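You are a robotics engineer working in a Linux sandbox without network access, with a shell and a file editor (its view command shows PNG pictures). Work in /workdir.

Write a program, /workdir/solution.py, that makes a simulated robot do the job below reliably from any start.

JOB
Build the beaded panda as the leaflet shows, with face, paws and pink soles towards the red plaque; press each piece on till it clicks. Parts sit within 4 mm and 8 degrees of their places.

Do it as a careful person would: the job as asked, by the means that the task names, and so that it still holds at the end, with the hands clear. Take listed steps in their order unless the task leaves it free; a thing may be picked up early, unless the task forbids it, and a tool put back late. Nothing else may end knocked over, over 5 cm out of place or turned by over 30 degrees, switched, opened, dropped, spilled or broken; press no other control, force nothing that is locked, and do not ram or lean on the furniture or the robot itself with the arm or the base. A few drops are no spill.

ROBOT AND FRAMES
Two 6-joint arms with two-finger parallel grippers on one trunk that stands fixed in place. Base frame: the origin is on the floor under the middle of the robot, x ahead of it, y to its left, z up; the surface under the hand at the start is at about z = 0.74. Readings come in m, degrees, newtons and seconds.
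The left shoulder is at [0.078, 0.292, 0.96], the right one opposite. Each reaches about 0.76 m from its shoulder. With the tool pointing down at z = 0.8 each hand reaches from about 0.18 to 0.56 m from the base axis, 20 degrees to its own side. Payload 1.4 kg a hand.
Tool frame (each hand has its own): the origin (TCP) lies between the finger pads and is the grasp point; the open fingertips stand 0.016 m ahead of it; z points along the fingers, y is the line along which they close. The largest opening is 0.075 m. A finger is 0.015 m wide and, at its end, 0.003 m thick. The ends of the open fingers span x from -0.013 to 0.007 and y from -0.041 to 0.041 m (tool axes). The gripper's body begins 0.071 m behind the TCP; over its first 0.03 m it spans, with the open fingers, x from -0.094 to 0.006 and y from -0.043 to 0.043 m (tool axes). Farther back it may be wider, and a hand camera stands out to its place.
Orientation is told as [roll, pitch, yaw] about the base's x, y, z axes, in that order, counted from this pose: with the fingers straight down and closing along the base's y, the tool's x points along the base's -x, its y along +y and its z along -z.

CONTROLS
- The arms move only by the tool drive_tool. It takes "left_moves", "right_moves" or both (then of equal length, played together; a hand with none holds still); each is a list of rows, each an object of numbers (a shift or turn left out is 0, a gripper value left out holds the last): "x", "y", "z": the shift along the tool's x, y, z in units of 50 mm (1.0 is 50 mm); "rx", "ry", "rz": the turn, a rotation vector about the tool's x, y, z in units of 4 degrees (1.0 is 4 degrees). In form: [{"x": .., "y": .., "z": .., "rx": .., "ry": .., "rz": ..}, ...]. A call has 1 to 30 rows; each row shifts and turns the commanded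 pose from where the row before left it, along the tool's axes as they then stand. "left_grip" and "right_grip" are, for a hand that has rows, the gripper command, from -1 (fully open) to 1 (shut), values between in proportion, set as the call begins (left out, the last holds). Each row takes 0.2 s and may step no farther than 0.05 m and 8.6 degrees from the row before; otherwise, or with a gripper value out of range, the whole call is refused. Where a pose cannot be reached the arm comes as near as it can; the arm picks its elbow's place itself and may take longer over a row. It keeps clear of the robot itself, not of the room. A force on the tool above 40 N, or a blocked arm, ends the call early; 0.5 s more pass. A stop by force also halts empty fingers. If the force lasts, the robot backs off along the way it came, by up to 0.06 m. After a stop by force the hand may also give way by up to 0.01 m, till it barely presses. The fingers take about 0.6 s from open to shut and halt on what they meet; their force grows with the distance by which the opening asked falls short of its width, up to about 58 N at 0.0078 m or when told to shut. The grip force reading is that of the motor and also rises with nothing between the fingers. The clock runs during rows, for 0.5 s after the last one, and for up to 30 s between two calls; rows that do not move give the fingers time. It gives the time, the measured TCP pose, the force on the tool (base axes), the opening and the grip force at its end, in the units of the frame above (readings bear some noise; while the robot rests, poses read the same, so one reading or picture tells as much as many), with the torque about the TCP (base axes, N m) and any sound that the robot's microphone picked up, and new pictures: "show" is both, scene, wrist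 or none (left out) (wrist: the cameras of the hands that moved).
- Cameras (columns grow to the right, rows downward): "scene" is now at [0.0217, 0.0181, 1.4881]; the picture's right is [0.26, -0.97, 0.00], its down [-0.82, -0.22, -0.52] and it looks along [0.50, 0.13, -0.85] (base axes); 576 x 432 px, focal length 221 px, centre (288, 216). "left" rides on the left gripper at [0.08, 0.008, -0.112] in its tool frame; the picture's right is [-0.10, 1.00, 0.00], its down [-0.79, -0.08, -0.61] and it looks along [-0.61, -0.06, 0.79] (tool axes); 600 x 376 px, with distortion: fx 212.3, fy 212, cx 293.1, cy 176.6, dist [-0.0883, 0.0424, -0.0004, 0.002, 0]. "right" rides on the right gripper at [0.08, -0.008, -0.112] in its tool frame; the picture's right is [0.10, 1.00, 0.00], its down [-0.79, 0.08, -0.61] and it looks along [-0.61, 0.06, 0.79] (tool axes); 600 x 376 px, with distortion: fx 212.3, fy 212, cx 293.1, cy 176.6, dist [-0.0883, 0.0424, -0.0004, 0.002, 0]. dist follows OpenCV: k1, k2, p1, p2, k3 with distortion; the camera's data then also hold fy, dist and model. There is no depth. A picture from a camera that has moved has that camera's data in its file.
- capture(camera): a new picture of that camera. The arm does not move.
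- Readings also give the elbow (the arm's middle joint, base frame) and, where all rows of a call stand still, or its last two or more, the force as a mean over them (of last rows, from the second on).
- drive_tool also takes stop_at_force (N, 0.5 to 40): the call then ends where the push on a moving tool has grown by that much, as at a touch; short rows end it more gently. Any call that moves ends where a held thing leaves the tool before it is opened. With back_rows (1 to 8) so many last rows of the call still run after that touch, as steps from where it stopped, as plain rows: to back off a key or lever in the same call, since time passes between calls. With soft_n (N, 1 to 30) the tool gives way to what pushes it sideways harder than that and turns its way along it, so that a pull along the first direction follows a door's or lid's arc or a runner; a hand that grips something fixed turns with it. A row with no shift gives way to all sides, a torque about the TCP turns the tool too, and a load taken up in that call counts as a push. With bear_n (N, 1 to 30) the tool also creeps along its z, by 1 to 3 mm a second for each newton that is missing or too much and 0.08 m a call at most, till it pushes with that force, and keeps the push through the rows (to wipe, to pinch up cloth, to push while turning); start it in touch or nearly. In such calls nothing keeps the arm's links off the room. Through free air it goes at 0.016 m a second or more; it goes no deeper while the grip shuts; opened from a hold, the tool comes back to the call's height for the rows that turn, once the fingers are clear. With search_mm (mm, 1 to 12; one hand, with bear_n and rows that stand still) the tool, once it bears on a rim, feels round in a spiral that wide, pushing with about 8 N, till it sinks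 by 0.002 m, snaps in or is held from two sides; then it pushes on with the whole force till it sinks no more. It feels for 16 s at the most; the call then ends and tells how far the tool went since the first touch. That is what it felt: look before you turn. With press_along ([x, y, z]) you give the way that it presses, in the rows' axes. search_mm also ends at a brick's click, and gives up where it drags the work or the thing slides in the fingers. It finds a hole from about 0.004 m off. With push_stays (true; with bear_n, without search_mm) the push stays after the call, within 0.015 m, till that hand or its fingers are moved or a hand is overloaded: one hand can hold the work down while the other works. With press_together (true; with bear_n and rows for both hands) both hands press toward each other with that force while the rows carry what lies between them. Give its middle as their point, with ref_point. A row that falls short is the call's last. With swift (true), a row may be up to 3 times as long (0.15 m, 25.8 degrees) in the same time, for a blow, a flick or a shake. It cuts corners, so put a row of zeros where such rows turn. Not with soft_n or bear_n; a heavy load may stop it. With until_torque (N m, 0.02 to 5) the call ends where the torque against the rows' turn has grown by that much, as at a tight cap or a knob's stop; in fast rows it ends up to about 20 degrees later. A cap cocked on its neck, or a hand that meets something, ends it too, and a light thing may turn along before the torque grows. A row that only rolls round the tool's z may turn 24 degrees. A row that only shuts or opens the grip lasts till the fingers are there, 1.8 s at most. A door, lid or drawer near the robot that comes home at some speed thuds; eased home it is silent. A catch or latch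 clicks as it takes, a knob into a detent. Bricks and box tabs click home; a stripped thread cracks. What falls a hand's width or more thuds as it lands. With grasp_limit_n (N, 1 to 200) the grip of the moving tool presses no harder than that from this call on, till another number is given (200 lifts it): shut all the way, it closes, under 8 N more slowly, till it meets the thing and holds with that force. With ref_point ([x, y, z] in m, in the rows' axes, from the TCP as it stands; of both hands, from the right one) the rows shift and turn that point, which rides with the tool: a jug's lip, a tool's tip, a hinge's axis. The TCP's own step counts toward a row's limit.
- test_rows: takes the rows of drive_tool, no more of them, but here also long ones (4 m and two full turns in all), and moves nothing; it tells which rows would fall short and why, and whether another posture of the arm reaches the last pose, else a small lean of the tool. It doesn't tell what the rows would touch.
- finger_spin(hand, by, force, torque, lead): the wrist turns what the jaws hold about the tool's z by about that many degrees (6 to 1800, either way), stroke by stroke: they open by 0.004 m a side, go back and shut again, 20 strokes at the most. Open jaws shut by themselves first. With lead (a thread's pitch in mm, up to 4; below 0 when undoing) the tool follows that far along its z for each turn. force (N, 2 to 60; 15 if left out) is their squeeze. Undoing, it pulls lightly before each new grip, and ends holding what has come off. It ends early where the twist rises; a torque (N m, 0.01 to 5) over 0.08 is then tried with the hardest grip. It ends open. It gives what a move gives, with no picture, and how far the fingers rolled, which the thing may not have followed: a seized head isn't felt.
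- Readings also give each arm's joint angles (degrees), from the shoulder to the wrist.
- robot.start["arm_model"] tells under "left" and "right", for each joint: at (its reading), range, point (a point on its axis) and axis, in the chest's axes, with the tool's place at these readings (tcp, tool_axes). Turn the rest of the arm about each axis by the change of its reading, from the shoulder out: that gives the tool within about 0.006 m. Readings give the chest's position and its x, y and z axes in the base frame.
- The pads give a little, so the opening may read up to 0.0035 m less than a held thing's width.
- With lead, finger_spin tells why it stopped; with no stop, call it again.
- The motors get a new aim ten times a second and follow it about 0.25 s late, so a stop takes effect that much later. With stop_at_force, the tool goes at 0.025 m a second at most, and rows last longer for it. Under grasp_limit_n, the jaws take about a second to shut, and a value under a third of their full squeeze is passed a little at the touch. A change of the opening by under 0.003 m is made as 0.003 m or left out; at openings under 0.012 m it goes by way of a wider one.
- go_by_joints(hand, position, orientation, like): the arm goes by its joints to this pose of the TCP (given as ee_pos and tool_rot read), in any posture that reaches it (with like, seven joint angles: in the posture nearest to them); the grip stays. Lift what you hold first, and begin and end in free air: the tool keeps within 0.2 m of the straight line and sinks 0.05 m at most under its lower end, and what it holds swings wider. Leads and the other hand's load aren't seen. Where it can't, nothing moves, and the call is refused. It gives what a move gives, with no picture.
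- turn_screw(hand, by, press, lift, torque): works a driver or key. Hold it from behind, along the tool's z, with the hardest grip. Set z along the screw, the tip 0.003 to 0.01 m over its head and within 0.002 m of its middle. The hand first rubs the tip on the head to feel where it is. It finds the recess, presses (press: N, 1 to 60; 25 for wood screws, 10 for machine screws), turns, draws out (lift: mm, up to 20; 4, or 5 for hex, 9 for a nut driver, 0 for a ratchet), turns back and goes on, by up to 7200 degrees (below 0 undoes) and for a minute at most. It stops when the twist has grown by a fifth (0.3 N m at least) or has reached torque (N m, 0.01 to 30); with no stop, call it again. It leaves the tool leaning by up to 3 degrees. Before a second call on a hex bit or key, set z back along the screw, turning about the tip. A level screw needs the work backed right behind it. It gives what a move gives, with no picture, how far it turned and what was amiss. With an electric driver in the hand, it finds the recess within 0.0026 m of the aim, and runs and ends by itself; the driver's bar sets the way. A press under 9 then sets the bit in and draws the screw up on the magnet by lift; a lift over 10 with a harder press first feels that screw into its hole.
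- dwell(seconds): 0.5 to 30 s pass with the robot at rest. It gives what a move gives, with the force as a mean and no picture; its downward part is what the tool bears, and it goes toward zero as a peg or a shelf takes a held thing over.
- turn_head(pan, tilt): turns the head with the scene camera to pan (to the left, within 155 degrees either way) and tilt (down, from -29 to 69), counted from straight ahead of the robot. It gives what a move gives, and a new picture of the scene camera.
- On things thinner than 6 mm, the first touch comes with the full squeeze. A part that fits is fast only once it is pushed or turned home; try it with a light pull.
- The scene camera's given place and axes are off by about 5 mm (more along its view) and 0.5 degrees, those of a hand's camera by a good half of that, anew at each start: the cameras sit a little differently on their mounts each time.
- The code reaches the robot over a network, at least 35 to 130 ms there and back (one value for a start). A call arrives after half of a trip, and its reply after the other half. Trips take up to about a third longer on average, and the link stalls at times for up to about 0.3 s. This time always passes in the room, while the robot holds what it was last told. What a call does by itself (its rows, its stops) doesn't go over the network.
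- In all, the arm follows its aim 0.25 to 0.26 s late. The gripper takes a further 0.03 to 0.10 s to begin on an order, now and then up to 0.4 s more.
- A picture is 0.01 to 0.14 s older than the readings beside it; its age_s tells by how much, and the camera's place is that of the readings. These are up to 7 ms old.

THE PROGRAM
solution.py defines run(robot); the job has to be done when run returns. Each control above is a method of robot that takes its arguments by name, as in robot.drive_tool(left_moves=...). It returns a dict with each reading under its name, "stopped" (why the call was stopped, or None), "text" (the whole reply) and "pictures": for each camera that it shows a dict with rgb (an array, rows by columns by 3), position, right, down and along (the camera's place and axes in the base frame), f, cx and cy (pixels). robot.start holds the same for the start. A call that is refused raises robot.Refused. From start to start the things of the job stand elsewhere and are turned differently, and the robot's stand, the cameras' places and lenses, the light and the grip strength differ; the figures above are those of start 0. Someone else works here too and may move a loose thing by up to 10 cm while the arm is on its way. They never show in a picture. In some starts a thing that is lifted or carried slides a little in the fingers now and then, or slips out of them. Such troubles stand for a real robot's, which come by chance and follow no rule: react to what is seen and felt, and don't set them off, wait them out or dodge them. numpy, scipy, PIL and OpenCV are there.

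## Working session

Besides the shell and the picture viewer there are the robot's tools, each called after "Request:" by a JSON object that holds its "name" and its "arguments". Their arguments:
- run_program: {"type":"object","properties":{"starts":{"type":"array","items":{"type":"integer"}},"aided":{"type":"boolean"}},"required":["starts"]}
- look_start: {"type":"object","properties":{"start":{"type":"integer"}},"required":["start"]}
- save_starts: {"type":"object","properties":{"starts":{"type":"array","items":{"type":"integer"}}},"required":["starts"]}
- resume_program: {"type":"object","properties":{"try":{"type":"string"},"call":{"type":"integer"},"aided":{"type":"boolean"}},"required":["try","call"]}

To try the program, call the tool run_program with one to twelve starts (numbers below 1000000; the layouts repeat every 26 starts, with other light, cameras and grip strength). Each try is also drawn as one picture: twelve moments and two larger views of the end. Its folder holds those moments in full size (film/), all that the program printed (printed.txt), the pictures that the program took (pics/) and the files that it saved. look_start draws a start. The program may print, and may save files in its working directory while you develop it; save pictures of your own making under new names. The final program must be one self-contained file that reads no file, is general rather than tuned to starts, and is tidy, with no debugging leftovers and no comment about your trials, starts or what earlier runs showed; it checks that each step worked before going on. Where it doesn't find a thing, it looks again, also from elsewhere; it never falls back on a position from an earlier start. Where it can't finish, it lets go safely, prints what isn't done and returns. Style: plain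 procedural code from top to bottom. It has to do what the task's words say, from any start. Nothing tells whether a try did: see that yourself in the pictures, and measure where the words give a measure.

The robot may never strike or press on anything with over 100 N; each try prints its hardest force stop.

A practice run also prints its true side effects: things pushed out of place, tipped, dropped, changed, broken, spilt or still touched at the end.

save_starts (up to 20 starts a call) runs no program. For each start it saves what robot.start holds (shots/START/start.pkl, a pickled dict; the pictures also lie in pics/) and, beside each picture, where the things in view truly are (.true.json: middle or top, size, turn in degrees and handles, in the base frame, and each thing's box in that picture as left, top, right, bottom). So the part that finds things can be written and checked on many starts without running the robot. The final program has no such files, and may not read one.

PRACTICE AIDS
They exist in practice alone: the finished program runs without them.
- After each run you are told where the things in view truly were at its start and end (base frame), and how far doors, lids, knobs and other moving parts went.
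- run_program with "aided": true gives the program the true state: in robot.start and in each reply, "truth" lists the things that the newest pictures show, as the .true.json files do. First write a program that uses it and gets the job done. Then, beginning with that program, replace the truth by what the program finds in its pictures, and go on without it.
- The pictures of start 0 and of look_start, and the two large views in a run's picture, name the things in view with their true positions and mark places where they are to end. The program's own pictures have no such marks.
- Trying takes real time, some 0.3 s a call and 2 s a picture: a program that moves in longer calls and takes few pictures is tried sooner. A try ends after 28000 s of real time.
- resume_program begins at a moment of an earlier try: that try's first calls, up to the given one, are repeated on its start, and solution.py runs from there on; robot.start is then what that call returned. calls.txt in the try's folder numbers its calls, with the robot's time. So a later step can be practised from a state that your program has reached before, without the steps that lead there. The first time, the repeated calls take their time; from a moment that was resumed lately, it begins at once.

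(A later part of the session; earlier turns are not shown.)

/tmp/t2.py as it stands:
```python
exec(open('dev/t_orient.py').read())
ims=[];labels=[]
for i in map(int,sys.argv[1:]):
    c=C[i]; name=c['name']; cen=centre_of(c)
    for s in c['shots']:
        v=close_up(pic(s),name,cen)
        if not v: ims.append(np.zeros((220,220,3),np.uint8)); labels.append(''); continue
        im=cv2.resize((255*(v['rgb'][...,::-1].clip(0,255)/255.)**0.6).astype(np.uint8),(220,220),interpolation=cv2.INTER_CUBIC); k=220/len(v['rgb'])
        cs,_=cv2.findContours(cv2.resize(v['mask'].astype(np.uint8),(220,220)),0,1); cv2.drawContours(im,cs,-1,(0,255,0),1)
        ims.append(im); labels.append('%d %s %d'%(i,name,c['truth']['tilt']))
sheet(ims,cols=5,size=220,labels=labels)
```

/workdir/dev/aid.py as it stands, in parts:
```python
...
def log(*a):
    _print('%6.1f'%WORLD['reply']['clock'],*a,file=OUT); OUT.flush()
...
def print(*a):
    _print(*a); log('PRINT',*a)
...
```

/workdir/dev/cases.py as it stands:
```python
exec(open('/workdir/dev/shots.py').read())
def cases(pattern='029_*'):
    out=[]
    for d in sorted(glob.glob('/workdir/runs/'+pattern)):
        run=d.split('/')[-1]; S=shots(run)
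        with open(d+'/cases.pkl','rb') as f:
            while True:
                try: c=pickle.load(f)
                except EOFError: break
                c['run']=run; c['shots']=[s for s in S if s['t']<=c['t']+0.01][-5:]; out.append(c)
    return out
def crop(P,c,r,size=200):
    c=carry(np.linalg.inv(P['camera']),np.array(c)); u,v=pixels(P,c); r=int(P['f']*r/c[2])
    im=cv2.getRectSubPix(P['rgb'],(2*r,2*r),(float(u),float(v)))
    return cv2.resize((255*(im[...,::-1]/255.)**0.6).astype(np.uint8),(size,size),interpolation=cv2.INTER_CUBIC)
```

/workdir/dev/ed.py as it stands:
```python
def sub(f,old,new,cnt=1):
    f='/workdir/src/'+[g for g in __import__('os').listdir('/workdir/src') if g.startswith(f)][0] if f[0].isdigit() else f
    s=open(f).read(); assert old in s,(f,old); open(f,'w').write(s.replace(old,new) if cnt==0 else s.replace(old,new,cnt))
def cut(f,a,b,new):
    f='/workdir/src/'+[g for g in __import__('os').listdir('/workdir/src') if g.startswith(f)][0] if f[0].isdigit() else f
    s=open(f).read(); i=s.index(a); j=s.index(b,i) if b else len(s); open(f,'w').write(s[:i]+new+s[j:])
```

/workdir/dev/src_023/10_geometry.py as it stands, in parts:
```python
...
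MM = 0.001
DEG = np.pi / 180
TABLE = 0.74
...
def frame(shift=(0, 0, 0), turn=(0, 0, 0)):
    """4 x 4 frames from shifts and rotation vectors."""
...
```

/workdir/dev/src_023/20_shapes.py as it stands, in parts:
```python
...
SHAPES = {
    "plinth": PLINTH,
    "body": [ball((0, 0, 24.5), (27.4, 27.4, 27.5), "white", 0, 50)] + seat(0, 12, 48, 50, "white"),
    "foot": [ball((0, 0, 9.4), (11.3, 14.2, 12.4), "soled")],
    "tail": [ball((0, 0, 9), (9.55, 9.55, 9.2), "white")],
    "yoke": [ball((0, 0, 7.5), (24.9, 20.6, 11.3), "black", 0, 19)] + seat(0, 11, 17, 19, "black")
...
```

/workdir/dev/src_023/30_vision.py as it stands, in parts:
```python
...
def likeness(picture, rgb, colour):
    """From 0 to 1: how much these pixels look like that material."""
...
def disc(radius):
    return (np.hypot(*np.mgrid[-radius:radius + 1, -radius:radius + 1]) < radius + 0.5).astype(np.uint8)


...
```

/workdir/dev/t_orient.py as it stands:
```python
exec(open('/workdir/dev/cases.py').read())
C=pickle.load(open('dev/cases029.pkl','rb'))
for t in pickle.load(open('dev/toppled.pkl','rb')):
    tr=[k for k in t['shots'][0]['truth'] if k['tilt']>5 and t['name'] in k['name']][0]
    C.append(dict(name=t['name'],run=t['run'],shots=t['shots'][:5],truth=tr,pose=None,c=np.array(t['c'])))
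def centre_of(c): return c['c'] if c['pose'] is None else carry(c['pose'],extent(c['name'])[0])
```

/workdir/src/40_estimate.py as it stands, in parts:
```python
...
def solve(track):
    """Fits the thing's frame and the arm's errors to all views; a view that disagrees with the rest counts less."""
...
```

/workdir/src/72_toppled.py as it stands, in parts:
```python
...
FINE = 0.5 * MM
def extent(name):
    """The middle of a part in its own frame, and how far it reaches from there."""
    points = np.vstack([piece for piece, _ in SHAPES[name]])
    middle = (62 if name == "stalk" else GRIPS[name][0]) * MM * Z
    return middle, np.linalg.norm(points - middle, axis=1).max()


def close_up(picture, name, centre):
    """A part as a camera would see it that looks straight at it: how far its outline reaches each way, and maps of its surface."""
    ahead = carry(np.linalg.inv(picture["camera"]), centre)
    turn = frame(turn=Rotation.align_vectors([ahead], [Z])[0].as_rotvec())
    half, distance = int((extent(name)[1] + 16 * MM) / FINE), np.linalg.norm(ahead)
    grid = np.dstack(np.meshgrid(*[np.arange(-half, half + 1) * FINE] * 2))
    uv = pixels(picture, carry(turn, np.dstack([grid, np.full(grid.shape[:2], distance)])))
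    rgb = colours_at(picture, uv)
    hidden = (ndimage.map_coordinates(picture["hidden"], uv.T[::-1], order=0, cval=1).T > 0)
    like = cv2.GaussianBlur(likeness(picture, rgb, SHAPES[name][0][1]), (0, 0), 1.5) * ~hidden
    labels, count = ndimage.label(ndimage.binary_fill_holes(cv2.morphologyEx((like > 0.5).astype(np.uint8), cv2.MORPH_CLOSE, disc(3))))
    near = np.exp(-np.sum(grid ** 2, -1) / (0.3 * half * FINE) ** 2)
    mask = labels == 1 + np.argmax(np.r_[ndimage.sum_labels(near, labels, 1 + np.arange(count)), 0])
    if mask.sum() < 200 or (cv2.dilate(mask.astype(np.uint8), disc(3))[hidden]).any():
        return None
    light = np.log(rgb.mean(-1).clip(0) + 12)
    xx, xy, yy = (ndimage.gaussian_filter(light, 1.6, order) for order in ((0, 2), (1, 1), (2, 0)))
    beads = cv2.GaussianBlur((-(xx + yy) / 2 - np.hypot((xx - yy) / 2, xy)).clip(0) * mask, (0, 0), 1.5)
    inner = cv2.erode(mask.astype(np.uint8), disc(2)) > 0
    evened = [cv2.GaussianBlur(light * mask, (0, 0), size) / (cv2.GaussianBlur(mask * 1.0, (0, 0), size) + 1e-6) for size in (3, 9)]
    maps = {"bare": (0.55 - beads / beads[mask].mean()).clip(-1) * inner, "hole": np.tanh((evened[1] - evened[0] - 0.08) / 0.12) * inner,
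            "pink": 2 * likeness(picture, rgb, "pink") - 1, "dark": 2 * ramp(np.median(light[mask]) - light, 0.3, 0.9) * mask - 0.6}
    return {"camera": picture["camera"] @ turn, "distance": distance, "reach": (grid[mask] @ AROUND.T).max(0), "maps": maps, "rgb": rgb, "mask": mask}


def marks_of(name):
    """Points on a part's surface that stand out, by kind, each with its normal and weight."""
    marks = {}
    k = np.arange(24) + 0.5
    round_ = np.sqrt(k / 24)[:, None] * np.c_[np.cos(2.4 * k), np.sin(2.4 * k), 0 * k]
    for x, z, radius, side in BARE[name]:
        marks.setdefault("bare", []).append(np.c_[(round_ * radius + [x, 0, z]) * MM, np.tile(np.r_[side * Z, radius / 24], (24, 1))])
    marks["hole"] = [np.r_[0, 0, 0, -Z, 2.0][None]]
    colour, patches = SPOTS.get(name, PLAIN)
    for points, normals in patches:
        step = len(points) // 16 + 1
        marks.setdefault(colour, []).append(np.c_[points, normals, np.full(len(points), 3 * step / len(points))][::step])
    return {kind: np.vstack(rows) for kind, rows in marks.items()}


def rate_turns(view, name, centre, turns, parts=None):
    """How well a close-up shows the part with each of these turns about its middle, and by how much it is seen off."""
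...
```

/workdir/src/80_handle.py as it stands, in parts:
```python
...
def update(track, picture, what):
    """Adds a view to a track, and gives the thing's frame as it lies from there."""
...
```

View /tmp/m.png

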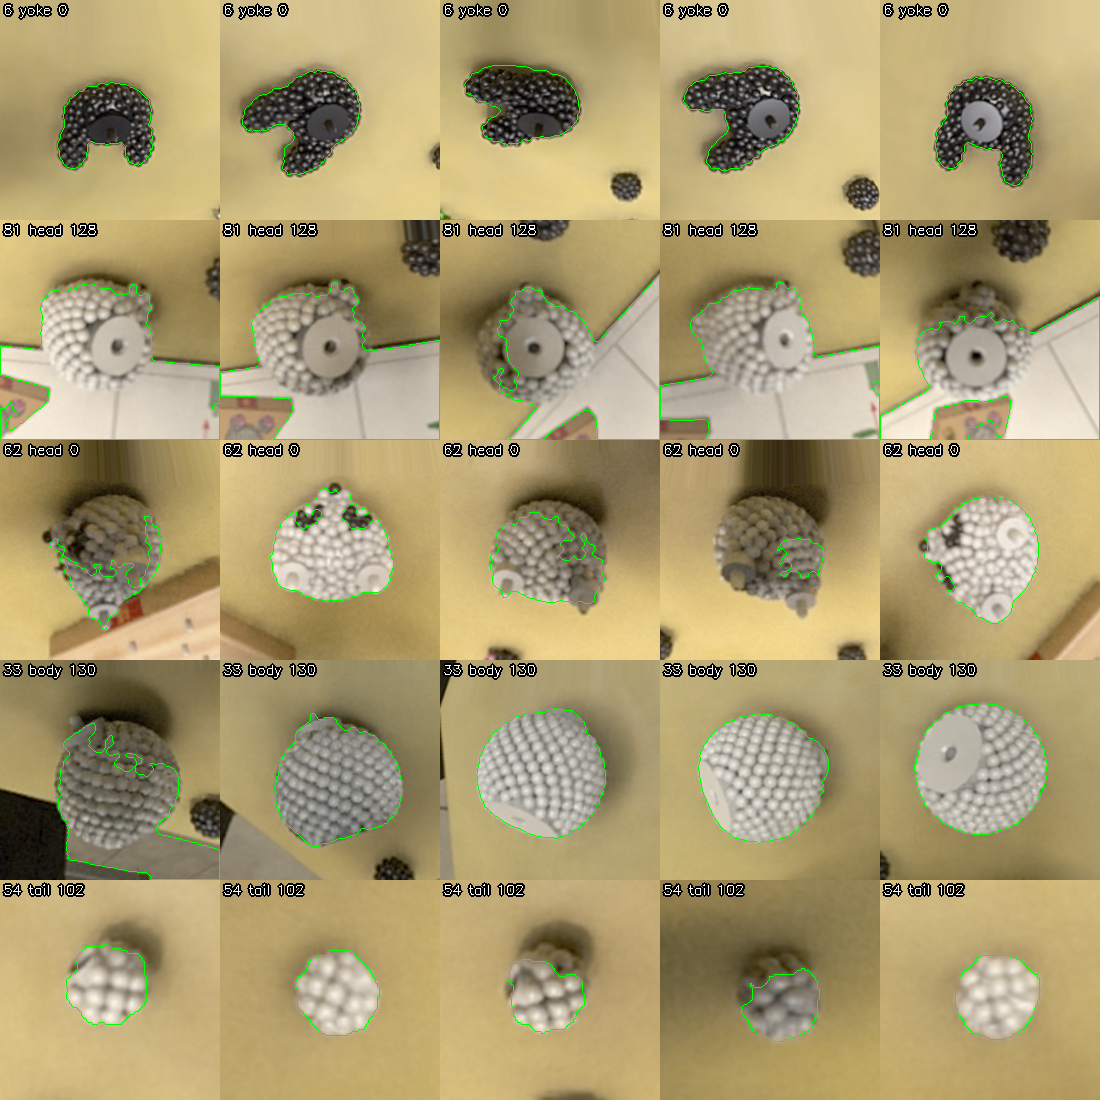

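```bash
cd /workdir; cat > /tmp/ed5.py <<'E'
exec(open('dev/ed.py').read())
cut('72','    like = cv2.GaussianBlur(likeness','    inner = cv2','''    light = np.log(rgb.mean(-1).clip(0) + 12)
    xx, xy, yy = (ndimage.gaussian_filter(light, 1.6, order) for order in ((0, 2), (1, 1), (2, 0)))
    beads, near = (-(xx + yy) / 2 - np.hypot((xx - yy) / 2, xy)).clip(0), np.exp(-np.sum(grid ** 2, -1) / (0.3 * half * FINE) ** 2)
    beaded = cv2.dilate((beads > max(0.25 * np.percentile(beads[near > 0.2], 97), 0.004)).astype(np.uint8), disc(5))
    beaded = cv2.erode(cv2.morphologyEx(beaded, cv2.MORPH_OPEN, disc(8)), disc(3)) > 0
    like = cv2.GaussianBlur(likeness(picture, rgb, SHAPES[name][0][1]), (0, 0), 1.5) > 0.5
    # Against something of its own colour, a part is told by its beads alone.
    for cue in (beaded | like, beaded):
        labels, count = ndimage.label(ndimage.binary_fill_holes(cv2.morphologyEx((cue & ~hidden).astype(np.uint8), cv2.MORPH_CLOSE, disc(3))))
        mask = labels == 1 + np.argmax(np.r_[ndimage.sum_labels(near, labels, 1 + np.arange(count)), 0])
        if mask.sum() == mask[4:-4, 4:-4].sum():
            break
    if mask.sum() < 200 or (cv2.dilate(mask.astype(np.uint8), disc(3))[hidden]).any():
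        return None
    beads = cv2.GaussianBlur(beads * mask, (0, 0), 1.5)
''')
sub('72','np.r_[0, 0, 0, -Z, 2.0][None]','np.r_[2 * MM * Z, -Z, 2.0][None]')
s=open('src/72_toppled.py').read()
s+='''

def rate_poses(views, name, centre, turns, parts=None):
    """How well the close-ups show the part with each of these turns, resting on the table or the plinth, and where its middle then is."""
    scores, shifts = zip(*(rate_turns(view, name, centre, turns) for view in views))
    ways, shifts = np.vstack([view["camera"][:3, :2].T for view in views]), np.hstack(shifts)
    offset = np.linalg.solve(ways.T @ ways + 0.05 * np.eye(3), ways.T @ shifts.T).T
    points = np.vstack([piece for piece, _ in SHAPES[name]]) - extent(name)[0]
    bottom = centre[2] + offset[:, 2] + (frame(turn=turns)[:, 2, :3] @ points.T).min(1) - TABLE
    floating = np.minimum(np.abs(bottom), np.abs(bottom - 22 * MM)) / (2.5 * MM)
    if parts is not None: parts.update(bottom=bottom*1e3)
    return sum(scores) - np.log1p(((shifts - offset @ ways.T) / (2 * MM)) ** 2).sum(1) - 6 * np.log1p(floating ** 2 / 4).clip(max=2), centre + offset
'''
open('src/72_toppled.py','w').write(s)
E
python /tmp/ed5.py; cat > /tmp/t1.py <<'E'
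exec(open('dev/t_orient.py').read())
R=Rotation.random(6000,rng=1).as_rotvec()
rows={}
for i,c in enumerate(C):
    t0=time.time(); name=c['name']; cen=centre_of(c)
    if sys.argv[1:] and name not in sys.argv: continue
    V=[v for v in (close_up(pic(s),name,cen) for s in c['shots']) if v]
    if not V: print(i,name,'no views'); continue
    p={}; sc,cens=rate_poses(V,name,cen,R,p); k=np.argmax(sc)
    ax=Rotation.from_rotvec(R).as_matrix()[:,:,2]; tilt=np.arccos(ax[:,2])/DEG
    err=np.nan if c['pose'] is None else np.arccos(np.clip(ax[k]@c['pose'][:3,2],-1,1))/DEG
    far=ax@ax[k]<np.cos(35*DEG)
    rows.setdefault(name,[]).append('%s%d:%d>%.0f/%.0f m%.0f u%.0f s%.0f b%.0f'%('!'*bool(abs(tilt[k]-c['truth']['tilt'])>20),i,c['truth']['tilt'],tilt[k],err,sc[k]-sc[far].max(),sc[k]-sc[tilt<12].max(),sc[k],p['bottom'][k]))
for n in rows: print(n,' | '.join(rows[n]))
E
OMP_NUM_THREADS=1 python /tmp/t1.py &  OMP_NUM_THREADS=1 python /tmp/t2.py 81 62 33 54 59; wait
```

```text
yoke 0:0>10/10 m8 u0 s-15 b-0 | 1:0>16/97 m5 u0 s-18 b-1 | !6:0>179/178 m7 u7 s-18 b-10
tail !2:73>34/63 m0 u0 s-7 b4 | 3:143>148/9 m12 u12 s2 b4 | 4:73>89/45 m2 u2 s-9 b5 | !5:0>65/66 m0 u1 s-10 b5 | !7:75>34/67 m0 u0 s-4 b1 | 8:128>134/6 m10 u11 s4 b1 | 9:159>166/8 m16 u16 s13 b0 | 10:94>79/54 m0 u1 s-5 b1 | !11:0>71/70 m0 u0 s-4 b-0 | !16:79>101/142 m1 u2 s-7 b-0 | 17:122>128/6 m13 u13 s7 b0 | 18:162>168/11 m17 u17 s12 b2 | 19:130>138/8 m6 u6 s-1 b2 | 20:115>122/65 m4 u4 s-3 b-0 | 36:71>77/43 m1 u1 s-8 b4 | 37:152>167/18 m10 u11 s-0 b4 | !38:71>32/40 m0 u0 s-6 b3 | !39:0>89/90 m0 u1 s-5 b2 | !50:71>92/45 m0 u2 s-7 b2 | 51:131>139/12 m6 u7 s-1 b3 | 52:162>166/5 m14 u15 s7 b4 | !53:79>59/27 m0 u0 s-6 b3 | 54:102>108/136 m3 u5 s-6 b3 | 77:79>69/nan m0 u0 s-8 b3 | 84:111>107/nan m1 u2 s-7 b5
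body 12:49>48/7 m13 u19 s3 b-0 | 13:130>136/6 m8 u15 s-1 b-4 | 32:88>89/1 m7 u11 s-25 b4 | 33:130>130/0 m15 u26 s-43 b6 | 34:94>104/11 m10 u13 s-57 b15 | 35:0>15/16 m8 u8 s-30 b3 | 40:57>50/7 m18 u24 s-6 b2 | 41:133>135/8 m9 u18 s-6 b2 | 42:180>178/2 m18 u18 s9 b4 | 43:95>94/2 m11 u20 s-31 b2 | 44:0>4/4 m11 u0 s5 b-1 | 74:48>38/nan m4 u11 s-43 b1
ear 14:0>7/6 m1 u0 s-9 b-0 | 15:160>157/40 m9 u13 s2 b-1 | 45:0>11/12 m1 u0 s-8 b0 | 46:131>136/93 m8 u15 s-0 b1 | 47:162>179/19 m7 u12 s-7 b3 | 48:131>121/12 m4 u11 s-6 b1 | 49:120>117/6 m6 u11 s-6 b0
head 21:83>86/3 m25 u44 s-13 b4 | 22:125>128/7 m26 u50 s-7 b3 | 23:120>110/10 m27 u58 s-9 b2 | 24:43>46/7 m16 u25 s-15 b3 | 55:76>85/10 m18 u32 s-22 b0 | 56:128>127/48 m19 u48 s-16 b2 | 62:0>6/7 m30 u0 s-6 b-1 | 63:101>99/3 m31 u64 s1 b1 | 64:136>137/29 m27 u50 s-21 b-0 | 65:128>135/26 m29 u58 s-10 b2 | 66:128>138/30 m15 u48 s-20 b0 | 75:120>116/nan m37 u74 s5 b1 | !76:124>61/nan m2 u20 s-117 b-1 | 79:125>130/nan m26 u49 s-2 b-3 | 81:128>128/nan m1 u19 s-44 b2
foot 25:70>74/94 m2 u25 s-10 b2 | 26:149>143/20 m9 u18 s4 b1 | 27:70>78/107 m0 u22 s-8 b1 | 57:137>142/8 m7 u11 s-2 b2 | !58:118>142/37 m0 u9 s-3 b2 | !59:80>25/95 m1 u3 s-5 b2 | 67:109>101/26 m0 u6 s-4 b4 | 68:127>128/20 m6 u11 s-1 b4 | 69:125>123/23 m2 u4 s-6 b1 | 70:125>131/26 m4 u6 s-8 b3 | !71:80>20/100 m0 u5 s-11 b1
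sprig 28:0>3/2 m33 u0 s-15 b2 | 29:121>117/9 m37 u58 s-15 b-0 | 30:0>6/6 m32 u0 s-14 b1 | 31:0>7/8 m27 u0 s-17 b0 | 60:0>10/10 m32 u0 s-64 b-1 | 61:121>131/10 m33 u51 s-18 b0 | 72:0>6/6 m33 u0 s-20 b4 | 73:0>7/7 m30 u0 s-21 b3 | 78:120>125/nan m25 u46 s-12 b-2 | 80:120>126/nan m24 u57 s-38 b-0
stalk 82:90>91/nan m5 u75 s-11 b2 | 83:90>87/nan m3 u119 s-36 b0
```

View /tmp/m.png

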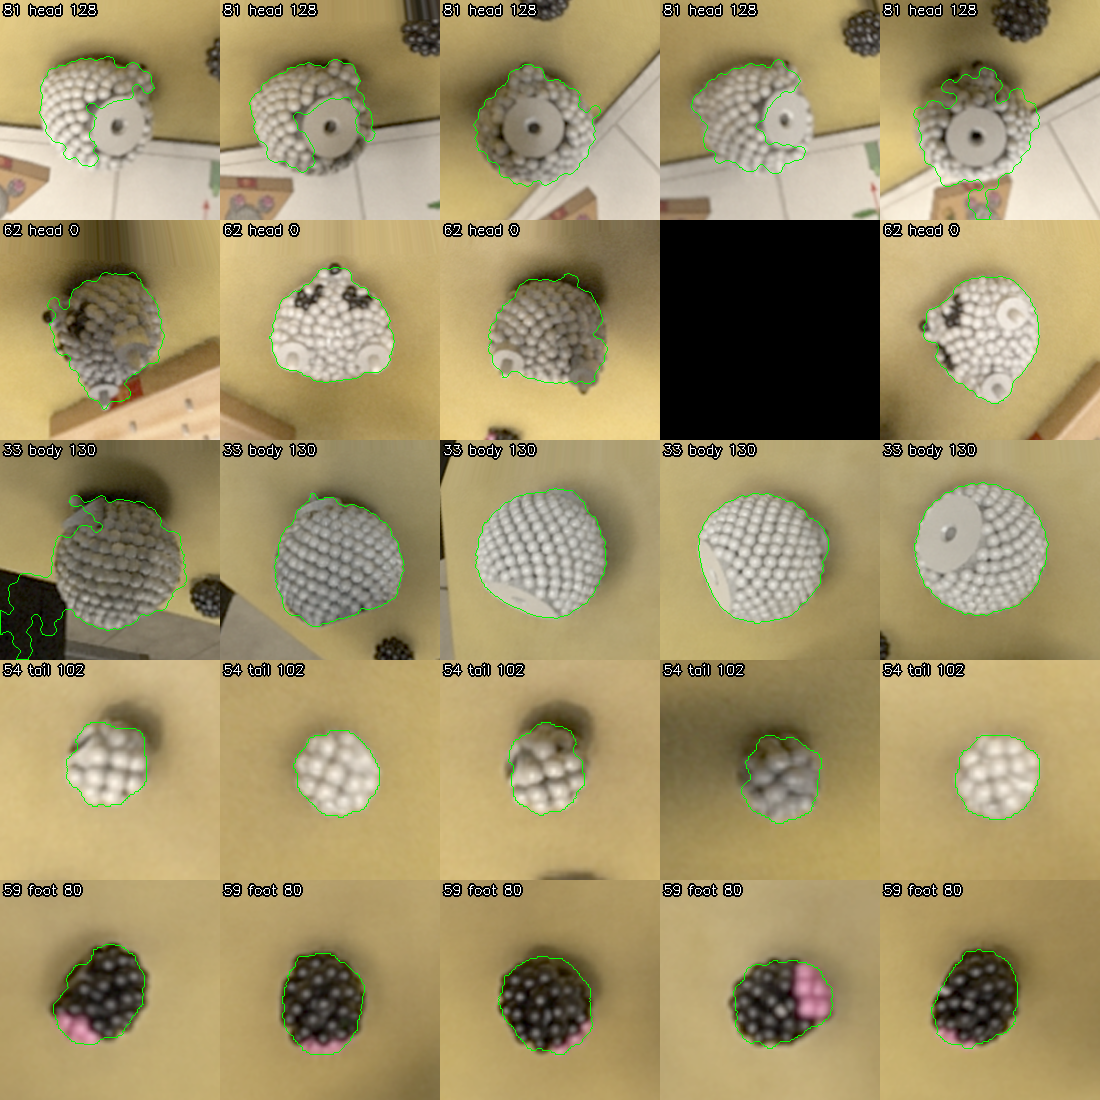

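```bash
cd /workdir && ls && ls src dev && wc src/* && cat src/10_geometry.py src/20_shapes.py
```

```text
dev
pics
runs
shots
solution.py
src
start0
dev:
aid.py
cases.py
cases029.pkl
data.py
draw.py
e3.py
e4.py
e5.py
e6.py
ed.py
layouts.pkl
lib0.py
load.py
mont.py
pl0.py
presses.py
shots.py
slips.py
src_023
t_orient.py
toppled.pkl
vis0.py
world.py

src:
10_geometry.py
20_shapes.py
30_vision.py
40_estimate.py
50_motion.py
60_scene.py
70_locate.py
72_toppled.py
75_plan.py
80_handle.py
90_main.py
  107   520  3767 src/10_geometry.py
  108   788  5439 src/20_shapes.py
  296  2130 16149 src/30_vision.py
  118   724  5812 src/40_estimate.py
  244  1336 10878 src/50_motion.py
  166  1219 10053 src/60_scene.py
  137   938  7777 src/70_locate.py
   99   880  6567 src/72_toppled.py
  183  1532 10974 src/75_plan.py
  233  1330 10468 src/80_handle.py
  130   524  4860 src/90_main.py
 1821 11921 92744 total
from itertools import islice

import cv2
import numpy as np
from scipy import ndimage
from scipy.spatial import ConvexHull
from scipy.spatial.transform import Rotation

MM = 0.001
DEG = np.pi / 180
TABLE = 0.74
X, Y, Z = np.eye(3)
RANDOM = np.random.default_rng(0)


# ---------------------------------------------------------------- frames

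def frame(shift=(0, 0, 0), turn=(0, 0, 0)):
    """4 x 4 frames from shifts and rotation vectors."""
    shift, turn = np.broadcast_arrays(np.asarray(shift, float), np.asarray(turn, float))
    T = np.zeros(shift.shape[:-1] + (4, 4))
    T[..., :3, :3] = Rotation.from_rotvec(turn.reshape(-1, 3).copy()).as_matrix().reshape(shift.shape + (3,))
    T[..., :3, 3] = shift
    T[..., 3, 3] = 1
    return T


def nudge(step):
    return frame(step[:3], step[3:])


def between(A, B):
    """The shift and turn, in A's axes, that lead from frame A to frame B."""
    T = np.linalg.inv(A) @ B
    return np.r_[T[:3, 3], Rotation.from_matrix(T[:3, :3]).as_rotvec()]


def carry(T, points):
    return points @ np.swapaxes(T[..., :3, :3], -1, -2) + (T[..., None, :3, 3] if T.ndim > 2 else T[:3, 3])


def adjoint(T):
    R = T[:3, :3]
    return np.block([[R, np.cross(T[:3, 3], R.T).T], [np.zeros((3, 3)), R]])


def standing(x, y, yaw=0.0):
    """The frame of a thing that stands upright on the table."""
    x, y, yaw = np.broadcast_arrays(x, y, yaw)
    return frame(np.stack([x, y, np.full(x.shape, TABLE)], -1), yaw[..., None] * Z)


def yaw_of(T):
    return np.arctan2(T[..., 1, 0], T[..., 0, 0])


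def upright(T):
    return standing(T[0, 3], T[1, 3], yaw_of(T))


def wrap(angle):
    return (angle + np.pi) % (2 * np.pi) - np.pi


def combos(*ranges):
    return np.stack(np.meshgrid(*ranges, indexing="ij"), -1).reshape(-1, len(ranges))


def unit(v):
    return v / np.maximum(np.linalg.norm(v, axis=-1, keepdims=True), 1e-12)


# ---------------------------------------------------------------- the arms

HANDS = ("left", "right")
SHOULDER = {"left": np.array([0.06, 0.3, 0.96]), "right": np.array([0.06, -0.3, 0.96])}
LINKS = [((0, 0, 0), Z), ((0.02, 0, 0), Y), ((0, 0, 0.264), Y), ((0.245, 0, 0.06), Y), ((0, 0, -0.074), X), ((0, 0, 0), Z)]
FLANGE = frame((-0.044, 0, -0.1663), np.pi * Y)
LOWEST = np.array([-140, -88, -66, -178, -88, -118]) * DEG
HIGHEST = np.array([140, 118, 85, -2, 88, 118]) * DEG
STIFFNESS = np.array([80, 80, 80, 10, 10, 10.0])


def forward(hand, joints):
    """The tool's frames at these joint angles, and each joint's screw axis."""
    T, screws = frame(SHOULDER[hand]), []
    for (offset, axis), angle in zip(LINKS, np.moveaxis(joints, -1, 0)):
        T = T @ frame(offset, np.multiply.outer(angle, axis))
        way = T[..., :3, :3] @ axis
        screws.append(np.concatenate([np.cross(T[..., :3, 3], way), way], -1))
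    return T @ FLANGE, np.stack(screws, -1)


def backward(hand, T):
    """Joint angles for tool frames; not a number where they are out of reach."""
    W = T @ np.linalg.inv(FLANGE)
    x, y, z = np.moveaxis(W[..., :3, 3] - SHOULDER[hand], -1, 0)
    swing = np.arctan2(y, x)
    A = frame(turn=-swing[..., None] * Z) @ W
    pitch = np.arctan2(A[..., 0, 2], A[..., 2, 2])
    out, up = np.hypot(x, y) - 0.02 + 0.074 * np.sin(pitch), z + 0.074 * np.cos(pitch)
    upper, fore, span = 0.264, np.hypot(0.245, 0.06), np.hypot(out, up)
    with np.errstate(invalid="ignore"):
        lift = np.arctan2(out, up) - np.arccos((upper ** 2 + span ** 2 - fore ** 2) / (2 * upper * span))
        elbow = np.arcsin((upper ** 2 + fore ** 2 - span ** 2) / (2 * upper * fore)) + np.arctan2(0.06, 0.245)
    return np.stack([swing, lift, elbow, pitch - lift - elbow, np.arcsin(np.clip(-A[..., 1, 2], -1, 1)),
                     np.arctan2(A[..., 1, 0], A[..., 1, 1])], -1)


# ---------------------------------------------------------------- shapes
# A shape is a list of convex pieces, each (corner points, colour). Sizes are written in mm.
# A part's frame lies in the mouth of its hole, z up, with its front towards -y.

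def ball(centre, radii, colour, floor=0, ceiling=1000, turn=(0, 0, 0), count=260):
    k = np.arange(count) + 0.5
    z = 1 - 2 * k / count
    rim = np.sqrt(1 - z * z)
    points = carry(frame(centre, np.array(turn) * DEG), np.c_[rim * np.cos(2.4 * k), rim * np.sin(2.4 * k), z] * radii)
    points[:, 2] = points[:, 2].clip(floor, ceiling)
    return points * MM, colour


def drum(x, y, radius, bottom, top, colour):
    angle, z = combos(np.arange(24) * 15 * DEG, [bottom, top]).T
    return np.c_[x + radius * np.cos(angle), y + radius * np.sin(angle), z] * MM, colour


def block(length, width, height, colour, edge=2):
    corners = combos([edge - length / 2, length / 2 - edge], [edge - width / 2, width / 2 - edge], [edge, height - edge])
    return np.vstack([ball(corner, edge, colour, count=60)[0] for corner in corners]), colour


def moved(T, shape):
    return [(carry(T, points), colour) for points, colour in shape]


def patch(centre, radii, azimuth, elevation, size):
    """Points of a round patch on an ellipsoid, and their normals; the angles are counted from the front."""
    ways = unit(ball((0, 0, 0), 1, "", -1, count=1500)[0])
    ways = ways[ways @ carry(frame(turn=azimuth * DEG * Z) @ frame(turn=-elevation * DEG * X), -Y) > np.cos(size * DEG)]
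    return (centre + ways * radii) * MM, unit(ways / radii)


def seat(x, radius, bottom, top, colour):
    return [drum(x, 0, radius, bottom, top, colour), drum(x, 0, 2.3, top, top + 8, colour)]


PLINTH = [block(140, 120, 22, "wood"), drum(50, -13, 9.5, 22, 34, "brass")]
HOLDER = [block(50, 50, 30, "wood", 1)]
LEAF = [ball((0, -19, 4.5), (4.7, 10.3, 2.6), "green", turn=(-8, 0, 0), count=120)]
SHAPES = {
    "plinth": PLINTH,
    "body": [ball((0, 0, 24.5), (27.4, 27.4, 27.5), "white", 0, 50)] + seat(0, 12, 48, 50, "white"),
    "foot": [ball((0, 0, 9.4), (11.3, 14.2, 12.4), "soled")],
    "tail": [ball((0, 0, 9), (9.55, 9.55, 9.2), "white")],
    "yoke": [ball((0, 0, 7.5), (24.9, 20.6, 11.3), "black", 0, 19)] + seat(0, 11, 17, 19, "black")
            + [ball((side * 19.1, -20.5, 9.3), (8.7, 17.3, 10.8), "black", turn=(-8, 0, 0)) for side in (1, -1)],
    "head": [ball((0, 0, 20.7), (26.9, 23.7, 21.8), "white"), ball((0, -22.5, 14.5), (6, 4.5, 4), "white", count=60)]
            + seat(17, 7.6, 26, 42, "white") + seat(-17, 7.6, 26, 42, "white"),
    "ear": [ball((0, 0, 7.1), (10.7, 10.7, 10.6), "black")],
    "stalk": [drum(0, 0, 5.3, 0, 116, "green"), drum(0, 0, 2.3, 116, 124, "green")],
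    "sprig": [ball((0, 0, 11.4), (8.1, 8.1, 14.7), "green")]
             + [piece for angle in (-30, 90, 210) for piece in moved(frame(turn=angle * DEG * Z), LEAF)],
}
# Patches of another colour tell where a part's front is.
SPOTS = {"foot": ("pink", [patch((0, 0, 9.4), (10.8, 13.7, 11.9), -2, 14, 44)]), "ear": ("pink", []),
         "head": ("dark", [patch((0, 0, 20.7), (26.4, 23.2, 21.3), side * 27.5, 17, 15) for side in (1, -1)]), "body": ("dark", [])}
PLAIN = ("pink", [])


def finger(side, opening, sections):
    """A finger as convex pieces between cross-sections (z, back, front, thickness), in the tool's frame."""
    rings = [np.array([(x, side * (opening / MM / 2 + y), z) for x in (back, front) for y in (0, thick)]) * MM
             for z, back, front, thick in sections]
    return [(np.vstack(pair), "black") for pair in zip(rings, rings[1:])]


FINGER_LOOK = [(14.2, -5.1, 7.2, 2.3), (-12.7, -25.5, 7.6, 6.9), (-45, -44.7, 9.4, 18.1)]
FINGER_ROOT = [(-41, -44, 10, 19), (-70, -70, 10, 24)]
PALM = [(combos([-90, 11], [-50, 50], [-56, -170]) * MM, "black")]


def fingers(opening, sections=FINGER_LOOK):
    return finger(1, opening, sections) + finger(-1, opening, sections)


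def gripper(opening):
    return fingers(opening) + fingers(opening, FINGER_ROOT) + PALM


def cloud(shape, spacing):
    """Points about this far apart all over a shape's surface."""
    found = [np.zeros((0, 3))]
    for piece, _ in shape:
        hull = ConvexHull(piece)
        faces = piece[hull.simplices]
        area = np.linalg.norm(np.cross(faces[:, 1] - faces[:, 0], faces[:, 2] - faces[:, 0]), axis=1)
        chosen = faces[RANDOM.choice(len(faces), int(4 * hull.area / spacing ** 2), p=area / area.sum())]
        found += [piece, np.einsum("nk,nka->na", RANDOM.dirichlet([0.5] * 3, len(chosen)), chosen)]
    points = np.vstack(found)
    return points[np.unique(np.round(points / spacing).astype(int) @ [1, 1000, 1000000], return_index=True)[1]]


FINGER_SOLID = [(16, -6, 7.5, 2.5), (-12, -26, 8, 7), (-50, -60, 9, 21), (-71, -90, 9, 23)]
FINGER_POINTS = np.vstack([cloud(finger(1, 0, FINGER_SOLID[:2]), 4 * MM), cloud(finger(1, 0, FINGER_SOLID[1:]), 12 * MM)])
HAND_POINTS = cloud([(combos([-94, 8], [-46, 46], [-71, -101]) * MM, "black"),
                     drum(-44, 0, 36, -140, -101, "black"),
                     ball((-44, 0, -180), (58, 58, 62), "black", -1000, count=30),
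                     (combos([0, 70], [-14, 14], [-115, -140]) * MM, "black"),
                     (combos([62, 108], [-26, 26], [-98, -142]) * MM, "black")], 16 * MM)


def hand_points(opening):
    one = FINGER_POINTS + opening / 2 * Y
    return np.vstack([one, one * [1, -1, 1], HAND_POINTS])
```

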